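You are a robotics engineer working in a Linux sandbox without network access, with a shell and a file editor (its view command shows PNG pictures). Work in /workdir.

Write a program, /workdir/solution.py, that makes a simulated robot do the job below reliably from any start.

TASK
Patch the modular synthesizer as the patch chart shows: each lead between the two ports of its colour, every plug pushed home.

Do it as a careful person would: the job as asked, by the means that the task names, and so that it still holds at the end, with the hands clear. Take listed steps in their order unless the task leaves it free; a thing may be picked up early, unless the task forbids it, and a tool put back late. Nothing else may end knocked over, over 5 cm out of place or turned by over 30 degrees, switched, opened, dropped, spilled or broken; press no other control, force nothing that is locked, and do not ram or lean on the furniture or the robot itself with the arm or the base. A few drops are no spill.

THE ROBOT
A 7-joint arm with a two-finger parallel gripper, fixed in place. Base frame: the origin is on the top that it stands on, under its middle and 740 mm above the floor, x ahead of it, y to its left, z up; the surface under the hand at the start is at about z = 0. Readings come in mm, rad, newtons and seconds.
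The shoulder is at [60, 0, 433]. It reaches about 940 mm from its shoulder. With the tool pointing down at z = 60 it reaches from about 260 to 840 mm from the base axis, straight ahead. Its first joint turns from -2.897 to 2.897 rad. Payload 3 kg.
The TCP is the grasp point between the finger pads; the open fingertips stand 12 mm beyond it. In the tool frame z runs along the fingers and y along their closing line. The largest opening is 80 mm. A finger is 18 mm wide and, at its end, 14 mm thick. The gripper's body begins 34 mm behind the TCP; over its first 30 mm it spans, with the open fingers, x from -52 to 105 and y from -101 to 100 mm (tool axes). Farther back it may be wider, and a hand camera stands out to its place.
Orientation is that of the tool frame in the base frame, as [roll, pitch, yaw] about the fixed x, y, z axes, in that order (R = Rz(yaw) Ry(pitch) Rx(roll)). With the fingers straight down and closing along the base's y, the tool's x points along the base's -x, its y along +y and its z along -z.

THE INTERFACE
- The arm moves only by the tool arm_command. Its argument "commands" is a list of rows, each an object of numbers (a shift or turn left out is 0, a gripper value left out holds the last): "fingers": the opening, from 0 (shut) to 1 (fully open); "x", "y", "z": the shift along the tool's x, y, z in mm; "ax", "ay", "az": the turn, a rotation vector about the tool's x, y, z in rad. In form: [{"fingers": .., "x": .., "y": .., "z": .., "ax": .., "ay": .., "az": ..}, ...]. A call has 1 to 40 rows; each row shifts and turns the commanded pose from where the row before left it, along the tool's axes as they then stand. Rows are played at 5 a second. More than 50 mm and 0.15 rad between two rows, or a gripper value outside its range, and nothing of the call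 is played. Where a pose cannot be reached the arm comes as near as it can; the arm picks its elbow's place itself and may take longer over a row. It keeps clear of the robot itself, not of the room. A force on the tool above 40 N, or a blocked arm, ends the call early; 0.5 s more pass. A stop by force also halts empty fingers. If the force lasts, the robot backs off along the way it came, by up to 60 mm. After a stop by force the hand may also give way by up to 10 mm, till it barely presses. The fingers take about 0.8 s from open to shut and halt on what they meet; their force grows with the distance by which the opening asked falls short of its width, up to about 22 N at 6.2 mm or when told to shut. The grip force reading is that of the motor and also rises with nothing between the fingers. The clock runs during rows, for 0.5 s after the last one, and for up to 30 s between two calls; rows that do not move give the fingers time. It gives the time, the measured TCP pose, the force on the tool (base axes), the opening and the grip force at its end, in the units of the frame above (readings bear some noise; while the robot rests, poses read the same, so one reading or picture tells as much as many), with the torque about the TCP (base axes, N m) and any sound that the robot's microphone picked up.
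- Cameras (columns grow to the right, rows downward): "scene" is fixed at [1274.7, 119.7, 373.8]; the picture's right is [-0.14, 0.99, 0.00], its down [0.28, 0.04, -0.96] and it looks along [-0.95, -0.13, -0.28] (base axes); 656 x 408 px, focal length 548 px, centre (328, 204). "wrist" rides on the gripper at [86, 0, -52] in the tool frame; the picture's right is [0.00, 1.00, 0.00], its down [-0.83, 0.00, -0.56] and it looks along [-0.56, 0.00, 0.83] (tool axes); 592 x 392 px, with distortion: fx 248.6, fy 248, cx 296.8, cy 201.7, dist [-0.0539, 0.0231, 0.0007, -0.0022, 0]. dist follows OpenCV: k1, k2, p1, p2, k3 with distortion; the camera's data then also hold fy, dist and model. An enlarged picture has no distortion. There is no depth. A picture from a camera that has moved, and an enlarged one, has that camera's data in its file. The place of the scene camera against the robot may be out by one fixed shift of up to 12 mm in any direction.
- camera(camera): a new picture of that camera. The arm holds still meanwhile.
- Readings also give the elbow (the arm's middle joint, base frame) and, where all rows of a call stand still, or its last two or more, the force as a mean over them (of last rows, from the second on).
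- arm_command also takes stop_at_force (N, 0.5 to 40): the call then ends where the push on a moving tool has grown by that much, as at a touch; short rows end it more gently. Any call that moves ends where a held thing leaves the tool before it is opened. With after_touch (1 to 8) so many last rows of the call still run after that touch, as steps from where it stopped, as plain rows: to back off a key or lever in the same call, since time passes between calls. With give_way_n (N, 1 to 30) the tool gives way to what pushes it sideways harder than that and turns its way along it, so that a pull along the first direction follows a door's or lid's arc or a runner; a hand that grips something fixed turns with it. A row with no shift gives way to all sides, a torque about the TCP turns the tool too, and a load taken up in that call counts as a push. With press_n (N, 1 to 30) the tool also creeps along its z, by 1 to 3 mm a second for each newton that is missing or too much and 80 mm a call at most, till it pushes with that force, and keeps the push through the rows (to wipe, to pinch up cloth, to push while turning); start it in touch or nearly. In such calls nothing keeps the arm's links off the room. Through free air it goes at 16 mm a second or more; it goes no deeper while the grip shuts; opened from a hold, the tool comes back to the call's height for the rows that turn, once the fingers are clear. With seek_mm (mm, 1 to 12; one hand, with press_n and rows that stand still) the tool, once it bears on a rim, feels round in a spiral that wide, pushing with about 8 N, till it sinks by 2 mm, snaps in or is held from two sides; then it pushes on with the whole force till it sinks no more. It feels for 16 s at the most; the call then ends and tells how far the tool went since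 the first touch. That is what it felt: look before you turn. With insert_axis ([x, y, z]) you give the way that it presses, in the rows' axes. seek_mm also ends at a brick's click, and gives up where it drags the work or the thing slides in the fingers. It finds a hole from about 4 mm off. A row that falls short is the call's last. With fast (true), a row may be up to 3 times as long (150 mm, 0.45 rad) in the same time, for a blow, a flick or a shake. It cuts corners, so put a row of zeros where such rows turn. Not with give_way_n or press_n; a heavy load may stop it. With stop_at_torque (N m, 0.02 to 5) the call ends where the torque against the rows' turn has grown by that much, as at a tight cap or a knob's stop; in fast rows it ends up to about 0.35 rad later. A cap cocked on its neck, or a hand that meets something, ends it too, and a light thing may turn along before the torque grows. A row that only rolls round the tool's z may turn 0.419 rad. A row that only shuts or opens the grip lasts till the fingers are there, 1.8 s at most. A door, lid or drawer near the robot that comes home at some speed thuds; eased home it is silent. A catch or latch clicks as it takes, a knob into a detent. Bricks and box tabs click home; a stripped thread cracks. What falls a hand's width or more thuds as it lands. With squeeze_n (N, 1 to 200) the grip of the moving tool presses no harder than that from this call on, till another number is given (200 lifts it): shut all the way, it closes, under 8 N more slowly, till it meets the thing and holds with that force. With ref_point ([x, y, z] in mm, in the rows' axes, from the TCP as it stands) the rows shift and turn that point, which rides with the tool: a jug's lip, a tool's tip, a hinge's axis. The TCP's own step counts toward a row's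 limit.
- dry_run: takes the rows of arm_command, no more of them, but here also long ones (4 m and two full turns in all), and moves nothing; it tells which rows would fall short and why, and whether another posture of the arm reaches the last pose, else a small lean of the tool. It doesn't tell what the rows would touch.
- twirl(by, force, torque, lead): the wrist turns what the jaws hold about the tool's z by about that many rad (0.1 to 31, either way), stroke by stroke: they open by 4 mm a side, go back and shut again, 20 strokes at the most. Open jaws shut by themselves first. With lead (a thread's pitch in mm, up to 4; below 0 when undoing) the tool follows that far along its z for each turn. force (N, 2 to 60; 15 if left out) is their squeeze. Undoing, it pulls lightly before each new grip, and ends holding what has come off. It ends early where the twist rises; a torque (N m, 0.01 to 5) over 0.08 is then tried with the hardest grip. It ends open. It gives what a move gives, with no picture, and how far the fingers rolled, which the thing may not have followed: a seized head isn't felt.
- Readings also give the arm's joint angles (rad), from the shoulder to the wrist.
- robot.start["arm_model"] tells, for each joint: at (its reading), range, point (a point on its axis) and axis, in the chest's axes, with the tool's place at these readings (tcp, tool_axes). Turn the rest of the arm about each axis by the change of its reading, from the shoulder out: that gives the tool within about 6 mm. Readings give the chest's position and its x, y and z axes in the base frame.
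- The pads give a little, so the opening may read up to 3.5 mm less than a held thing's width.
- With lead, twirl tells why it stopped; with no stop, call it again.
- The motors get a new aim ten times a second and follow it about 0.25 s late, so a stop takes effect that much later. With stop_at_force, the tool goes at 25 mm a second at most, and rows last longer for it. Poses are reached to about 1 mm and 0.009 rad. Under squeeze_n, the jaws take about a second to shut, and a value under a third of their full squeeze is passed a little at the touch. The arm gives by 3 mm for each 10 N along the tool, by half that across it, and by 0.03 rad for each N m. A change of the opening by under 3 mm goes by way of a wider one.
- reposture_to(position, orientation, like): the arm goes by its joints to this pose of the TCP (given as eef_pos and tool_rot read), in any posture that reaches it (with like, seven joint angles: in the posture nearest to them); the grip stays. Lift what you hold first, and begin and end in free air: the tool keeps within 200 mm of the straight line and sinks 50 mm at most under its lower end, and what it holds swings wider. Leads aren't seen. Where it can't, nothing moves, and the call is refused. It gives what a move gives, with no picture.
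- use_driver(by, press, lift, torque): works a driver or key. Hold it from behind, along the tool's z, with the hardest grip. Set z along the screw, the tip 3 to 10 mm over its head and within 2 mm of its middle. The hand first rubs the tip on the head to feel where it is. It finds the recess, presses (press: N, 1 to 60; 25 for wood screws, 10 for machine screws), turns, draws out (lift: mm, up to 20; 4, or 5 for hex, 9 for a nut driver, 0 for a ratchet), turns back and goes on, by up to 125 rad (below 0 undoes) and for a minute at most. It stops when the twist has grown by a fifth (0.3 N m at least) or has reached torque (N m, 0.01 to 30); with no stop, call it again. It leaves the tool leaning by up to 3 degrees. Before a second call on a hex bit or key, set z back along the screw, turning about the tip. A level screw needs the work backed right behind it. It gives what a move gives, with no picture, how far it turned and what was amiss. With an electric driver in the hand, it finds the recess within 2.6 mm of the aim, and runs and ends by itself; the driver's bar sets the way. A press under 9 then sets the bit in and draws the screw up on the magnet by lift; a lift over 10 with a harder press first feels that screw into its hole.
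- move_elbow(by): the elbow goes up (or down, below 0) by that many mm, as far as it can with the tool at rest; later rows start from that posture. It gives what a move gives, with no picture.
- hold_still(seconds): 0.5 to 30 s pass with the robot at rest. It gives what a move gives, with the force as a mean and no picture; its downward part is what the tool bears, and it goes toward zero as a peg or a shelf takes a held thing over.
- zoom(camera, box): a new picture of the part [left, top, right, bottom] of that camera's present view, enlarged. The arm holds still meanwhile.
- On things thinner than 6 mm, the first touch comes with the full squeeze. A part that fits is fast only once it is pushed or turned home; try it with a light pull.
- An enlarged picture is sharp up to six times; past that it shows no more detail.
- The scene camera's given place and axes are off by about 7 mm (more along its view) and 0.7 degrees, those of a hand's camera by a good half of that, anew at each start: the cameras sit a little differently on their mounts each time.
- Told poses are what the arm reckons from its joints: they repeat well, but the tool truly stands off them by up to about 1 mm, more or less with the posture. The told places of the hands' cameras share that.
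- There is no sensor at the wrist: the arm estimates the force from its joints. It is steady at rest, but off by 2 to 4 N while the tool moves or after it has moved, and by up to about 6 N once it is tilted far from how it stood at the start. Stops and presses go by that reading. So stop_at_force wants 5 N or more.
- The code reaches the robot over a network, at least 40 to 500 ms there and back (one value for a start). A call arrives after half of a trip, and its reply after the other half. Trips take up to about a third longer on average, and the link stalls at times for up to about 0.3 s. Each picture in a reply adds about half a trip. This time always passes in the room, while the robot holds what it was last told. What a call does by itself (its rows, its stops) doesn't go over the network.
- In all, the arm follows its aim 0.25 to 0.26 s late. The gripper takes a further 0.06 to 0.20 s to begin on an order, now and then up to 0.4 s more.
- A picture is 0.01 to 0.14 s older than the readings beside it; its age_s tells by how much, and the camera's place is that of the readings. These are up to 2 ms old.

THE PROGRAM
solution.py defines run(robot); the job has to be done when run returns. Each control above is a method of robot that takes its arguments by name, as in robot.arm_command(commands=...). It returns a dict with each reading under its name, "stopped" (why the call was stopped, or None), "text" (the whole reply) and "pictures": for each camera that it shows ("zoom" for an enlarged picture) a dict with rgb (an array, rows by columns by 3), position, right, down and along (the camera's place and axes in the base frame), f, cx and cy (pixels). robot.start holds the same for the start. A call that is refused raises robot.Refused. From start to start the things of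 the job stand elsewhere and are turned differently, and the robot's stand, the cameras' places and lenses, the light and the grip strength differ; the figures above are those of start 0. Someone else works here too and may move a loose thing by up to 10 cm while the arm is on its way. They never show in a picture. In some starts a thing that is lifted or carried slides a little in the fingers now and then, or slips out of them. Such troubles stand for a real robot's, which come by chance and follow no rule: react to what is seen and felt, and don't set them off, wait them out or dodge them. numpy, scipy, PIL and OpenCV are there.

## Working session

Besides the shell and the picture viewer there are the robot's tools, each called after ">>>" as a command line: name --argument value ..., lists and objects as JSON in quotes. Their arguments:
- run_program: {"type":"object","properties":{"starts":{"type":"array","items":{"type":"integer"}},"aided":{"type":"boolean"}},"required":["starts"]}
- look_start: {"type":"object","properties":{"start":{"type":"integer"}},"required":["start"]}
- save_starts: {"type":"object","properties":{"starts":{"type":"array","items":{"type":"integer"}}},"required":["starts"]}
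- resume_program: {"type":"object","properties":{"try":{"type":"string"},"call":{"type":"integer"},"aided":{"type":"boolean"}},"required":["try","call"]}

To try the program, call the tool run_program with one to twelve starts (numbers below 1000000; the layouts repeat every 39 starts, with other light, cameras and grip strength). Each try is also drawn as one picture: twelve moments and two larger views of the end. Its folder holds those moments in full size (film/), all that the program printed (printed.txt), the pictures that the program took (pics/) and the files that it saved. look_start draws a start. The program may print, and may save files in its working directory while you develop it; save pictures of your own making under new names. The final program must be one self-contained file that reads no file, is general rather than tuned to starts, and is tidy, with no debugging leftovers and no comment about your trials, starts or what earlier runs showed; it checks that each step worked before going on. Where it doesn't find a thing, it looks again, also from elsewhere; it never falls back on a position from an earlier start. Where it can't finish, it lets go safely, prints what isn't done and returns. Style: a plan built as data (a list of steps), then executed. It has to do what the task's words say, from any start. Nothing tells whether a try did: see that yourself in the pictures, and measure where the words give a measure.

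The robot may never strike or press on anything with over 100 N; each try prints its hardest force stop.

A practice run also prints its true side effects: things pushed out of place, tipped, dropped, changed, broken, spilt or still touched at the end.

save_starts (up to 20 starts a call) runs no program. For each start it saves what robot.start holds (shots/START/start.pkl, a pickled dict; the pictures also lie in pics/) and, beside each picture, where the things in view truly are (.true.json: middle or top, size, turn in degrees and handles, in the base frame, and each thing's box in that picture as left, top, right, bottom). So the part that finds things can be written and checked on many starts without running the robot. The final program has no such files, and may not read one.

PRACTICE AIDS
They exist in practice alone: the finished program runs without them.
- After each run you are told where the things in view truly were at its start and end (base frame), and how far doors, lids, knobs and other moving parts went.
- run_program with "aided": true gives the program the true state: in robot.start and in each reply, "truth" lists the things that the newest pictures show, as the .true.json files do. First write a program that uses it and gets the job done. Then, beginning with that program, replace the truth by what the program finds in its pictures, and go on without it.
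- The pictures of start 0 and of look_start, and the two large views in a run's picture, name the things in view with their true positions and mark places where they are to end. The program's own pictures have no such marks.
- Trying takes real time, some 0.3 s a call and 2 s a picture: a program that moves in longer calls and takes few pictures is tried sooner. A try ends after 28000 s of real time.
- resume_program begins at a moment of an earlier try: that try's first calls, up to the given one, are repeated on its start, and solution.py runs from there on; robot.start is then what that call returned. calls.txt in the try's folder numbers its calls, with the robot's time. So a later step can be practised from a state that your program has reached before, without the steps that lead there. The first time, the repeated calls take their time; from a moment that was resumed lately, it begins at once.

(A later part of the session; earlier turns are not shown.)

View /tmp/m.png

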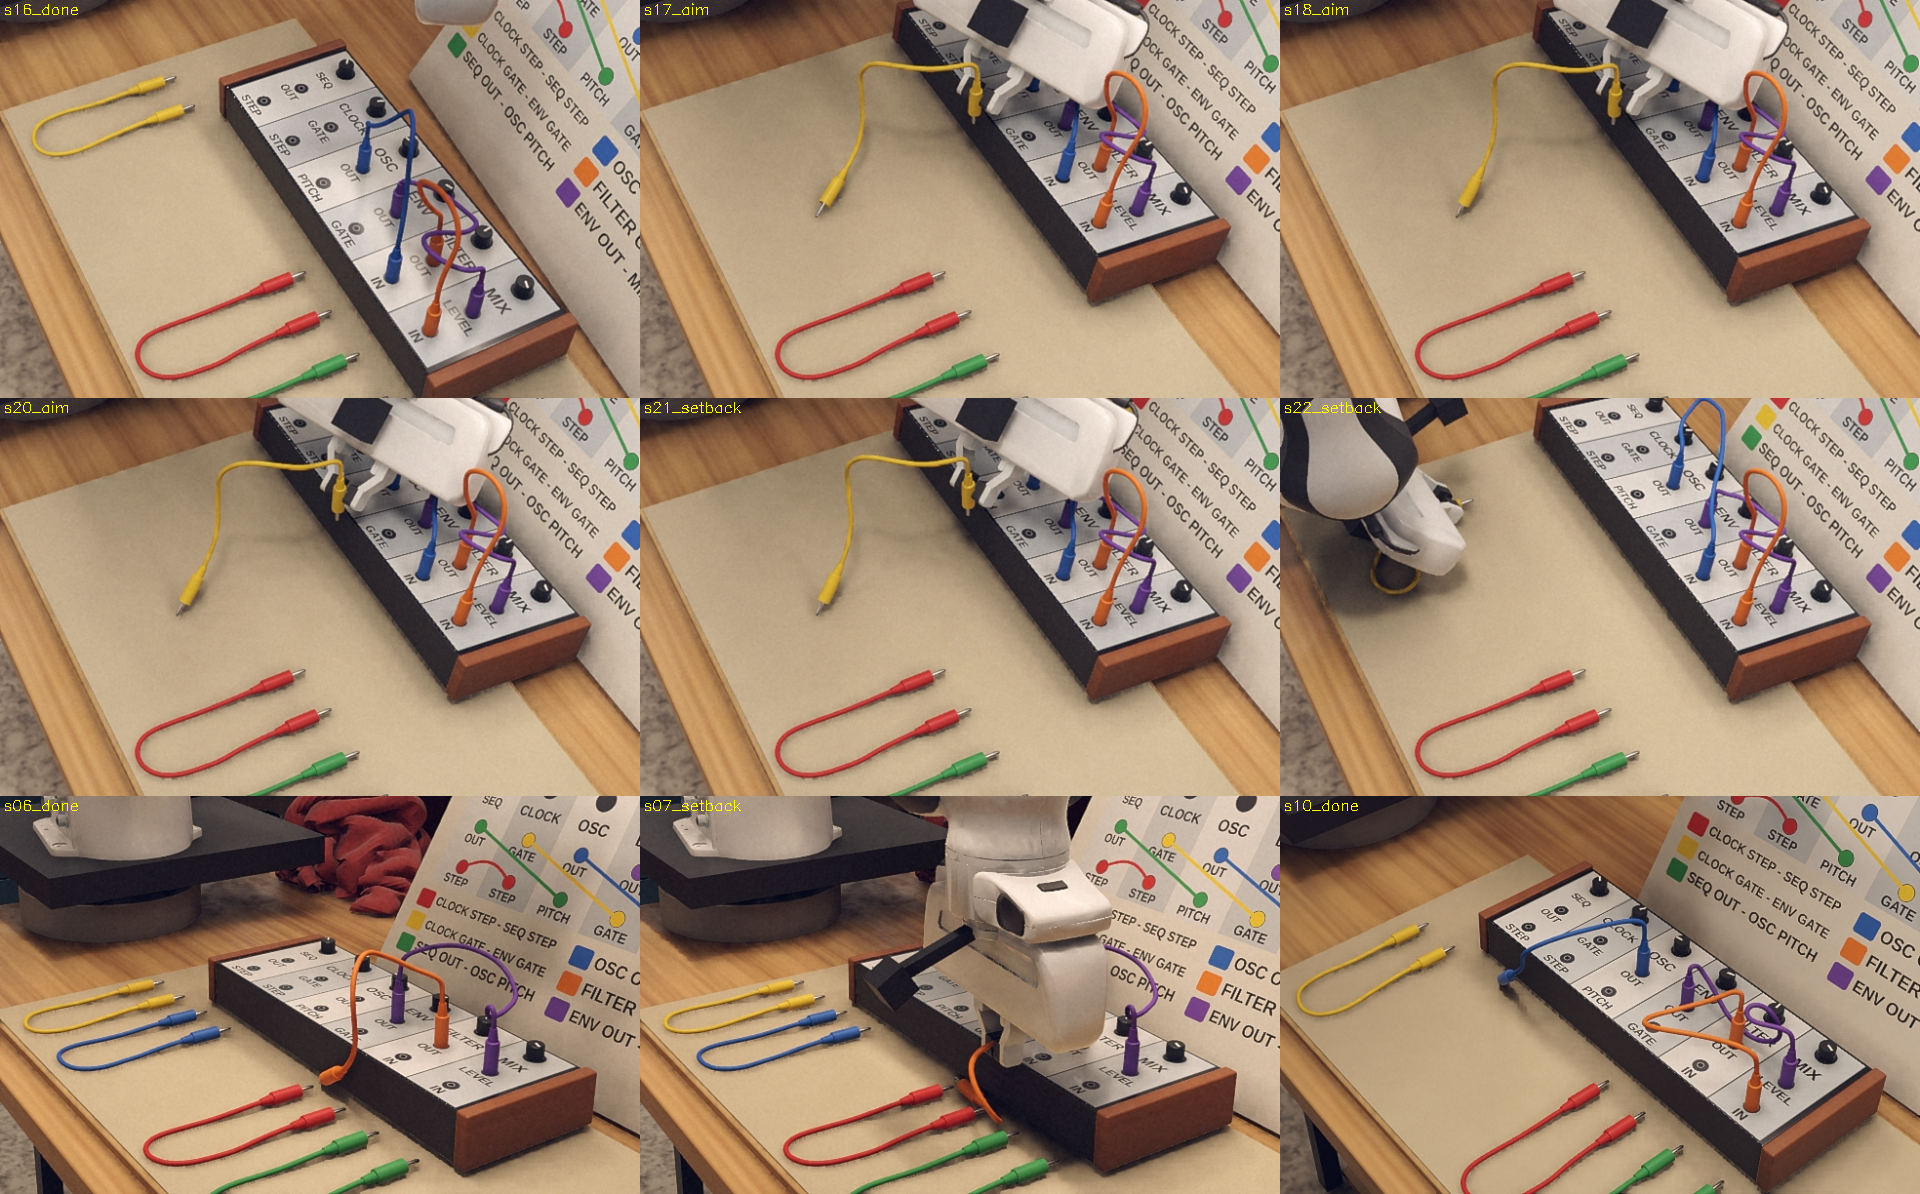

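```bash
cd /workdir; cp -r src dev/src_v9; wc -l src/*; cat src/a_geometry.py src/b_panel.py
```

```text
   194 src/a_geometry.py
   223 src/b_panel.py
   225 src/c_plugs.py
   296 src/d_arm.py
   364 src/e_plan.py
   490 src/f_job.py
  1792 total
"""Patch a modular synthesizer as its patch chart shows.

The wrist camera finds the panel, calibrates itself on the jacks and reads the chart. The plan
is then one step for each plug: find it, grip its barrel aslant, measure it in the fingers and
press it into its jack. Lengths are in mm and angles in rad unless a name says otherwise.
"""
import contextlib
import heapq
import itertools
from collections import Counter, defaultdict, namedtuple
from functools import partial

import cv2
import numpy as np
from scipy.ndimage import map_coordinates
from scipy.optimize import least_squares, linear_sum_assignment
from scipy.sparse.csgraph import dijkstra
from scipy.spatial.transform import Rotation

UP = np.array([0.0, 0.0, 1.0])

# The chart's card, measured from the middle of the knobs in its drawing, with the stand behind it.
CARD_LOW, CARD_HIGH = np.array([-215.0, -260.0, -160.0]), np.array([215.0, 60.0, 2.0])

# The synthesizer in its own frame: x along the modules, y towards the knobs, z = 0 on the panel.
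COLUMNS, COLUMN_PITCH, ROW_PITCH = 6, 55.0, 38.0
FRONT, BACK = 0, 1
KNOB_Y, KNOB_RADIUS, KNOB_HEIGHT = 64.0, 10.0, 12.0
CASE_LOW, CASE_HIGH = np.array([-179.0, -41.0, -60.0]), np.array([179.0, 83.0, 1.0])
CHEEK_BOXES = (((-181, -43, -60), (-169, 85, 4)), ((169, -43, -60), (181, 85, 4)))
PANEL_HEIGHT, MAT_THICKNESS, MAT_FRONT = 57.0, 11.0, -240.0
SHELF_LOW, SHELF_HIGH = np.array([-1500.0, 280.0, 585.0]), np.array([1500.0, 600.0, 1500.0])  # over the bench's back

# A plug: metal tip, coloured barrel, tapering strain relief.
TIP_LENGTH, BARREL_LENGTH, BARREL_RADIUS, BODY_LENGTH = 14.0, 26.0, 5.45, 36.0
TIP_RADIUS, RELIEF_RADII = 1.75, (3.8, 2.75)
GRIP_SPOT = 17.0  # how far behind the barrel's front the pads hold it

# Hue range in degrees at middling brightness, and least saturation, after white balance.
COLOURS = {"red": (-14, 7, 0.42), "orange": (9, 26, 0.53), "yellow": (39, 62, 0.48),
           "green": (95, 170, 0.25), "blue": (198, 240, 0.30), "purple": (247, 310, 0.25)}

CABLE_LENGTH, ABOVE_LEADS = 245.0, 225.0

# The hand as boxes in the tool frame, each from its low to its high corner.
OPENING, FINGER_CORNER = 29.0, np.array([9.0, 12.0])
FINGER_BOXES = np.array([[(-9, y, -37), (9, y + 14, 12)] for y in (OPENING / 2, -OPENING / 2 - 14)])
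BODY_BOXES = np.array([[(x0, -half, z0), (x1, half, z1)] for x0, x1, half, z0, z1 in (
    (-20, 20, 101, -66, -37), (-31, 31, 101, -100, -66), (-52, -29, 18, -89, -50), (31, 80, 15, -100, -80),
    (78, 102, 15, -90, -57), (100, 114, 15, -82, -66), (-42, 42, 42, -260, -100))])
SPAN_BOXES = np.vstack([BODY_BOXES, [[FINGER_BOXES[1, 0], FINGER_BOXES[0, 1]]]])  # with the gap between the fingers
# The robot's stand in the base frame: plate, pedestal with the first link, and pole.
STAND_BOXES = (((-200, -120, 66), (147, 218, 101)), ((-200, -110, 0), (135, 110, 260)), ((-175, 150, 0), (-95, 230, 1500)))
WRIST_LENGTH, HUB_HEIGHT, STRAIGHT_ELBOW = 207.0, 350.0, 0.65

Port = namedtuple("Port", "column row")
Plug = namedtuple("Plug", "front axis")  # middle of the barrel's front face; direction of the tip
PORTS = [Port(column, row) for column in range(COLUMNS) for row in (FRONT, BACK)]


class Setback(Exception):
    """Something didn't go as meant; the step may be tried again."""


# ---------------------------------------------------------------- geometry

def unit(vector):
    return np.asarray(vector, float) / np.linalg.norm(vector)


def turn(rotation_vector):
    return Rotation.from_rotvec(rotation_vector).as_matrix()


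def turn_of(matrix):
    return Rotation.from_matrix(matrix).as_rotvec()


def azimuth(vector):
    return np.arctan2(vector[1], vector[0])


def level(angle):
    return np.array([np.cos(angle), np.sin(angle), 0.0])


def wrapped(angle, low=-np.pi):
    return (angle - low) % (2 * np.pi) + low


def axes_from(z, x):
    """Right-handed axes with this z, and x as near to the given one as can be."""
    z = unit(z)
    x = unit(x - z * np.dot(x, z))
    return np.column_stack([x, np.cross(z, x), z])


class Pose(namedtuple("Pose", "at axes")):
    """A rigid frame."""

    def __matmul__(self, other):
        return Pose(self.place(other.at), self.axes @ other.axes)

    def inverse(self):
        return Pose(-self.at @ self.axes, self.axes.T)

    def place(self, points):
        return self.at + np.asarray(points, float) @ self.axes.T

    def local(self, points):
        return (np.asarray(points, float) - self.at) @ self.axes

    def shifted(self, by):
        return Pose(self.at + by, self.axes)

    def at_height(self, z):
        return self.shifted(UP * (z - self.at[2]))

    def carry(self, plug):
        return Plug(self.place(plug.front), self.axes @ plug.axis)


def distances(points, others):
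    """From each of the points to each of the others."""
    return np.linalg.norm(np.reshape(points, (-1, 1, 3)) - np.reshape(others, (1, -1, 3)), axis=-1)


def between(start, goal, share=0.5):
    return Pose(start.at + (goal.at - start.at) * share, turn(turn_of(goal.axes @ start.axes.T) * share) @ start.axes)


def jack_spot(port):
    return np.array([(port.column - (COLUMNS - 1) / 2) * COLUMN_PITCH, (port.row - 0.5) * ROW_PITCH, 0])


def knob_spots():
    return np.array([[jack_spot(Port(column, BACK))[0], KNOB_Y, 0] for column in range(COLUMNS)])


def tip_of(plug):
    return plug.front + plug.axis * TIP_LENGTH


def middle_of(plug):
    return plug.front - plug.axis * BARREL_LENGTH / 2


class View:
    """A picture of the wrist camera with its lens model."""

    def __init__(self, picture, correction=np.zeros(6)):
        left, _, right = np.linalg.svd(np.column_stack([picture[k] for k in ("right", "down", "along")]))
        self.rgb = picture["rgb"]
        self.told = Pose(np.array(picture["position"], float), left @ right)
        self.focal = np.array([picture["f"], picture.get("fy", picture["f"])], float)
        self.centre = np.array([picture["cx"], picture["cy"]], float) - 0.5
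        self.distortion = np.array(picture.get("dist", np.zeros(5)), float)
        self.correct(correction)

    def correct(self, correction):
        """Apply the error of the camera's mount: a shift and a turn in the camera's axes."""
        self.pose = self.told @ Pose(correction[:3], turn(correction[3:]))

    def project(self, points):
        """Pixels and depths of base-frame points."""
        seen = self.pose.local(points)
        depth = np.maximum(seen[..., 2], 1.0)
        x, y = seen[..., 0] / depth, seen[..., 1] / depth
        k1, k2, p1, p2, k3 = self.distortion
        r2 = np.minimum(x * x + y * y, 3.0)
        gain = 1 + r2 * (k1 + r2 * (k2 + r2 * k3))
        bent = np.stack([x * gain + 2 * p1 * x * y + p2 * (r2 + 2 * x * x),
                         y * gain + 2 * p2 * x * y + p1 * (r2 + 2 * y * y)], -1)
        return bent * self.focal + self.centre, depth

    def shows(self, pixels):
        """Which pixels lie in the picture, and not on the shut fingers at its lower edge."""
        x, y = np.moveaxis((pixels - self.centre) / self.focal, -1, 0)
        on_fingers = (y > 0.31) & (np.abs(x) < 0.65 * y - 0.05)
        return ((pixels > 1) & (pixels < np.array(self.rgb.shape[1::-1]) - 2)).all(-1) & ~on_fingers

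    def rays(self, pixels):
        flat = ((np.asarray(pixels, float) - self.centre) / self.focal).reshape(-1, 1, 2)
        flat = cv2.undistortPoints(flat, np.eye(3), self.distortion).reshape(-1, 2)
        rays = np.column_stack([flat, np.ones(len(flat))]) @ self.pose.axes.T
        return rays / np.linalg.norm(rays, axis=1, keepdims=True)

    def flatten(self, plane, xs, ys):
        """The picture as it would look painted on the xy plane of that frame."""
        x, y = np.meshgrid(xs, ys)
        pixels = self.project(plane.place(np.stack([x, y, 0 * x], -1)))[0].astype(np.float32)
        return cv2.remap(self.rgb, pixels[..., 0], pixels[..., 1], cv2.INTER_CUBIC)


# ---------------------------------------------------------------- panel and chart

def disc_match(image, radius, margin, step, ring=False):
    """For each pixel, how much it looks like the middle of a dark disc."""
    half = int(round((radius + margin) / step))
    r = np.hypot(*np.mgrid[-half:half + 1, -half:half + 1]) * step
    template = np.clip((r - radius) / step + 0.5, 0, 1) + (0.5 * ((r > 2) & (r < 2.8)) if ring else 0)
    grey = image.astype(np.float32).mean(2)
    match = cv2.matchTemplate(grey, cv2.GaussianBlur(template.astype(np.float32), (0, 0), 1), cv2.TM_CCOEFF_NORMED)
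    contrast = cv2.GaussianBlur(grey, (0, 0), half) - cv2.GaussianBlur(grey, (0, 0), half / 3)
    return np.where(contrast > 2, np.pad(np.nan_to_num(match), half), 0).astype(np.float32)


def match_panel(view):
    """Score and frame of the best match of the panel's pattern of jacks and knobs."""
    step, reach = 2.0, 100
    xs = np.arange(-1000, 1000, step)
    flat = view.flatten(Pose(UP * PANEL_HEIGHT, np.eye(3)), xs, xs)
    jacks = cv2.dilate(np.maximum(disc_match(flat, 6.5, 4, step), 0), np.ones((3, 3)))
    knobs = cv2.dilate(np.maximum(disc_match(flat, KNOB_RADIUS + 1, 5, step), 0), np.ones((7, 7)))
    rows, columns = np.nonzero(cv2.blur((jacks > 0.6).astype(np.float32), (81, 81)) > 0.015)
    inside = (np.minimum(rows, columns) >= reach) & (np.maximum(rows, columns) < len(xs) - reach)
    rows, columns = rows[inside], columns[inside]
    parts = [(jacks, jack_spot(port)) for port in PORTS] + [(knobs, spot) for spot in knob_spots()]
    best = (0.0, None)
    for yaw in np.radians(np.arange(0, 360, 2)) if len(rows) else []:
        axes, score = turn(UP * yaw), 0
        for response, spot in parts:
            dx, dy, _ = np.round(axes @ spot / step).astype(int)
            score = score + response[rows + dy, columns + dx] / len(parts)
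        k = np.argmax(score)
        if score[k] > best[0]:
            best = (score[k], Pose(np.array([xs[columns[k]], xs[rows[k]], PANEL_HEIGHT]), axes))
    return best


def sight_jacks(view, panel, reach):
    """The pixel of each empty jack that shows within `reach` of where it is expected."""
    step, sightings = 0.5, {}
    span = np.arange(-reach - 9, reach + 9.1, step)
    for port in PORTS:
        plane = panel.shifted(panel.axes @ jack_spot(port))
        if not view.shows(view.project(plane.at)[0]):
            continue
        match = disc_match(view.flatten(plane, span, span), 6.5, 2, step, ring=True)
        row, column = np.unravel_index(np.argmax(match), match.shape)
        if match[row, column] > 0.78 and max(abs(span[row]), abs(span[column])) < reach:
            weight = np.maximum(match[row - 2:row + 3, column - 2:column + 3] - match[row, column] + 0.08, 0)
            x = weight.sum(0) @ span[column - 2:column + 3] / weight.sum()
            y = weight.sum(1) @ span[row - 2:row + 3] / weight.sum()
            sightings[port] = view.project(plane.place([x, y, 0]))[0]
    return sightings


def align_columns(views, panel):
    """The pattern also matches fairly well one column off; take the shift at which most jacks show."""
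    shifts = [panel.shifted(panel.axes[:, 0] * COLUMN_PITCH * columns) for columns in (0, -1, 1)]
    return max(shifts, key=lambda shifted: sum(len(sight_jacks(view, shifted, 14)) for view in views))


def adjust_panel(views, panel, correction, reach):
    """Fit the panel's frame and the camera's mount error to the jacks in all the views."""
    sightings = [(view, sight_jacks(view, panel, reach)) for view in views]
    sightings = [(view, seen) for view, seen in sightings if len(seen) >= 3]
    if len(sightings) < 3:
        raise Setback("too few jacks show")

    def misfit(x):
        frame = Pose(x[6:9], turn(UP * x[9]))
        errors = []
        for view, seen in sightings:
            view.correct(x[:6])
            pixels = view.project(frame.place([jack_spot(port) for port in seen]))[0]
            errors.append((pixels - list(seen.values())).ravel() / 0.3)
        return np.concatenate(errors + [x[:3] / 4, x[3:6] / 0.01])

    start = np.r_[correction, panel.at, azimuth(panel.axes[:, 0])]
    fit = least_squares(misfit, start, loss="soft_l1", x_scale=[1] * 3 + [0.005] * 3 + [1] * 3 + [0.005])
    trace("adjust", [len(s) for _, s in sightings], fit.x[:3], fit.x[3:6] * 1000, fit.x[6:], np.median(np.abs(fit.fun)))  #DEV
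    if np.median(np.abs(fit.fun)) > 2:
        raise Setback("the views of the panel disagree")
    for view in views:
        view.correct(fit.x[:6])
    return Pose(fit.x[6:9], turn(UP * fit.x[9])), fit.x[:6]


def panel_print(views, panel, margin=0):
    """The panel's print at 1 mm a pixel, with a margin round it: local contrast where no lead hides it."""
    xs, ys = (np.arange(CASE_LOW[k] + 8 - margin, CASE_HIGH[k] - 7 + margin) for k in (0, 1))
    total, count = np.zeros((2, len(ys), len(xs)), np.float32)
    for view in views:
        flat = view.flatten(panel, xs, ys).astype(np.float32)
        plain = cv2.erode(((np.ptp(flat, axis=2) < 0.3 * flat.max(2) + 10) & (flat.max(2) > 0)).astype(np.float32), np.ones((3, 3)))
        grey = np.log(flat.mean(2) + 30) * plain
        surround = cv2.GaussianBlur(grey, (0, 0), 5) / (cv2.GaussianBlur(plain, (0, 0), 5) + 1e-3)
        total, count = total + (grey - surround) * plain, count + plain
    return total / np.maximum(count, 2)


def follow_panel(views, panel, known_print):
    """The panel's frame where its print shows now, which may be some way from where it was."""
    wide, best = cv2.GaussianBlur(panel_print(views, panel, 130), (0, 0), 1.2), (0.0, None)
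    known_print = cv2.GaussianBlur(known_print, (0, 0), 1.2)
    corner = CASE_LOW[:2] + 8
    for yaw in np.radians(np.arange(-36, 36.1, 1.5)):
        axes = turn(UP * yaw)[:2, :2]
        warp = np.column_stack([axes, (axes - np.eye(2)) @ (corner - 130)])
        match = cv2.matchTemplate(cv2.warpAffine(wide, warp, wide.shape[::-1], flags=cv2.WARP_INVERSE_MAP | cv2.INTER_LINEAR),
                                  known_print, cv2.TM_CCORR_NORMED)
        _, score, _, spot = cv2.minMaxLoc(match)
        if score > best[0]:
            best = (score, np.column_stack([axes, warp @ [*spot, 1]]).astype(np.float32))
    trace("follow", best[0])  #DEV
    if best[0] < 0.4:
        raise Setback("the synthesizer doesn't show where it stood")
    warp = best[1]
    with contextlib.suppress(cv2.error):
        warp = cv2.findTransformECC(known_print, wide, warp.copy(), cv2.MOTION_EUCLIDEAN)[1]
    return panel @ Pose(np.r_[warp @ [*-corner, 1] + corner - 130, 0], turn(UP * np.arctan2(warp[1, 0], warp[0, 0])))


def white_gains(views, panel):
    """The colour cast, from the grey of the panel."""
    pixels = np.vstack([view.flatten(panel, np.arange(-150, 150, 5), np.arange(-30, 50, 5)).reshape(-1, 3)
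                        for view in views]).astype(float)
    pixels = pixels[(pixels.min(1) > 70) & (pixels.max(1) < 245)]
    return np.median(pixels / pixels.mean(1, keepdims=True), 0)


def colour_field(rgb, colour, gains, highlight_area):
    """Each pixel's distance from the edge of that colour's patches, positive inside them."""
    hue, saturation, value = cv2.split(cv2.cvtColor((rgb / gains / 255).astype(np.float32), cv2.COLOR_RGB2HSV))
    low, high, least = COLOURS[colour]
    glare = np.clip((rgb[..., 0] - 235.0) / 15, 0, 1)  # where red is clipped, warm colours look paler and yellower
    hue = hue - 15 * (value - 0.6) - 2 * glare  # in shade they look redder
    mask = ((hue - low) % 360 < high - low) & (saturation + 0.12 * glare > least) & (saturation * value > 0.065)
    # A plug's glaring side can't be told from wood, so it counts only beside such a patch and on pale ground.
    beside = cv2.dilate(cv2.medianBlur(mask.astype(np.uint8), 5), cv2.getStructuringElement(cv2.MORPH_ELLIPSE, (35, 35))) > 0
    pale_ground = cv2.blur((saturation > 0.28).astype(np.float32), (81, 81)) < 0.55
    mask |= (glare > 0.7) & ((hue - low) % 360 < high - low + 11) & (saturation > max(least - 0.2, 0.3)) & beside & pale_ground
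    mask = cv2.medianBlur(cv2.morphologyEx(mask.astype(np.uint8), cv2.MORPH_CLOSE, np.ones((3, 3))), 3)
    _, labels, stats, _ = cv2.connectedComponentsWithStats(1 - mask, connectivity=4)
    mask[stats[labels, cv2.CC_STAT_AREA] < highlight_area] = 1
    inside, outside = (np.minimum(cv2.distanceTransform(m, cv2.DIST_L2, cv2.DIST_MASK_PRECISE), 500)
                       for m in (mask, 1 - mask))
    return np.where(mask, inside - 0.5, 0.5 - outside)


def peaks(field, least, spacing):
    """Columns and rows of the field's local maxima, highest first."""
    rows, columns = np.nonzero((field >= least) & (field == cv2.dilate(field, np.ones((3, 3)))))
    found = []
    for k in np.argsort(-field[rows, columns])[:3000]:
        if all(np.hypot(columns[k] - x, rows[k] - y) > spacing for x, y in found):
            found.append((columns[k], rows[k]))
            if len(found) == 80:
                break
    return np.array(found, int).reshape(-1, 2)


def find_chart(views, panel):
    """The frame of the card behind the synthesizer: x along it, y up it, z out of its face."""
    sift, points = cv2.SIFT_create(contrastThreshold=0.02), []
    features = [sift.detectAndCompute(cv2.cvtColor(view.rgb, cv2.COLOR_RGB2GRAY), None) for view in views]
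    for i, j in itertools.combinations(range(len(views)), 2):
        pairs = [m for m, n in cv2.BFMatcher().knnMatch(features[i][1], features[j][1], k=2)
                 if m.distance < 0.8 * n.distance]
        if not pairs:
            continue
        a = views[i].rays([features[i][0][m.queryIdx].pt for m in pairs])
        b = views[j].rays([features[j][0][m.trainIdx].pt for m in pairs])
        base, normal = views[j].pose.at - views[i].pose.at, np.cross(a, b)
        size = np.maximum(np.linalg.norm(normal, axis=1), 1e-6)
        reach = (np.cross(base, b) * normal).sum(1) / size ** 2
        meet = (np.abs(normal @ base) / size < 3) & (reach > 100) & (reach < 800)
        points += list(views[i].pose.at + a[meet] * reach[meet, None])
    points = np.array([p for p in points if 20 < p[2] < 400 and panel.local(p)[1] > CASE_HIGH[1] + 10])
    if len(points) < 20:
        raise Setback("no chart shows behind the synthesizer")
    best, random = np.zeros(len(points), bool), np.random.default_rng(0)
    for _ in range(400):
        p, q, r = points[random.choice(len(points), 3, replace=False)]
        normal = np.cross(q - p, r - p)
        on_plane = np.abs((points - p) @ normal) < 3 * np.linalg.norm(normal)
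        best = on_plane if on_plane.sum() > best.sum() else best
    if best.sum() < 15:
        raise Setback("the chart's face wasn't found")
    middle = points[best].mean(0)
    normal = np.linalg.svd(points[best] - middle, full_matrices=False)[2][2]
    normal *= np.sign(normal @ (views[0].pose.at - middle))
    trace("chart", len(points), best.sum(), panel.local(middle), normal @ panel.axes)  #DEV
    return Pose(middle, axes_from(normal, np.cross(UP, normal)))


def read_chart(view, chart, gains):
    """The two ports of each colour, and the card's frame moved to the middle of the drawing's row of knobs."""
    xs, ys = np.arange(-320, 320), np.arange(-200, 220)
    flat = view.flatten(chart, xs, ys)
    dark = disc_match(flat, 10.5, 5, 1)
    knobs = peaks(np.where(np.ptp(flat, axis=2) < 45, dark, 0).astype(np.float32), 0.7, 20)
    lines = [knobs[np.abs(knobs[:, 1] - y) < 8] for y in knobs[:, 1]]
    lines = [line[np.argsort(line[:, 0])] for line in lines if len(line) == COLUMNS]
    lines = [line for line in lines if np.ptp(np.diff(line[:, 0])) < 8]
    if not lines:
        raise Setback("the chart's row of knobs doesn't show")
    knob_x, knob_y = lines[0][:, 0], int(lines[0][:, 1].mean())
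    hue, saturation, _ = cv2.split(cv2.cvtColor((cv2.blur(flat, (5, 5)) / gains / 255).astype(np.float32), cv2.COLOR_RGB2HSV))
    # The two rows of ports are the first heights below the knobs at which every column is coloured.
    coloured = cv2.erode(saturation, np.ones((7, 7)))[:knob_y, knob_x].min(1)
    rows = sorted(y for _, y in peaks(coloured[:, None], max(0.17, 0.6 * coloured.max()), 20))[-2:]
    if len(rows) < 2:
        raise Setback("the chart's ports don't show")
    # Each colour is due to two ports.
    hues, middles = [hue[rows[port.row], knob_x[port.column]] for port in PORTS], [(low + high) / 2 for low, high, _ in COLOURS.values()]
    misses = np.abs(wrapped(np.radians(np.subtract.outer(np.repeat(middles, 2), hues))))
    slots, chosen = linear_sum_assignment(misses ** 2)
    trace("read", knob_y - np.array(rows), coloured[rows], hue[rows][:, knob_x].round(), misses[slots, chosen].max())  #DEV
    if misses[slots, chosen].max() > 0.55:
        raise Setback("the chart's colours couldn't be told apart")
    patch = {colour: tuple(PORTS[k] for k in sorted(pair)) for colour, pair in zip(COLOURS, chosen.reshape(-1, 2))}
    return patch, chart.shifted(chart.axes @ [xs[0] + knob_x.mean(), ys[knob_y], 0])
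```

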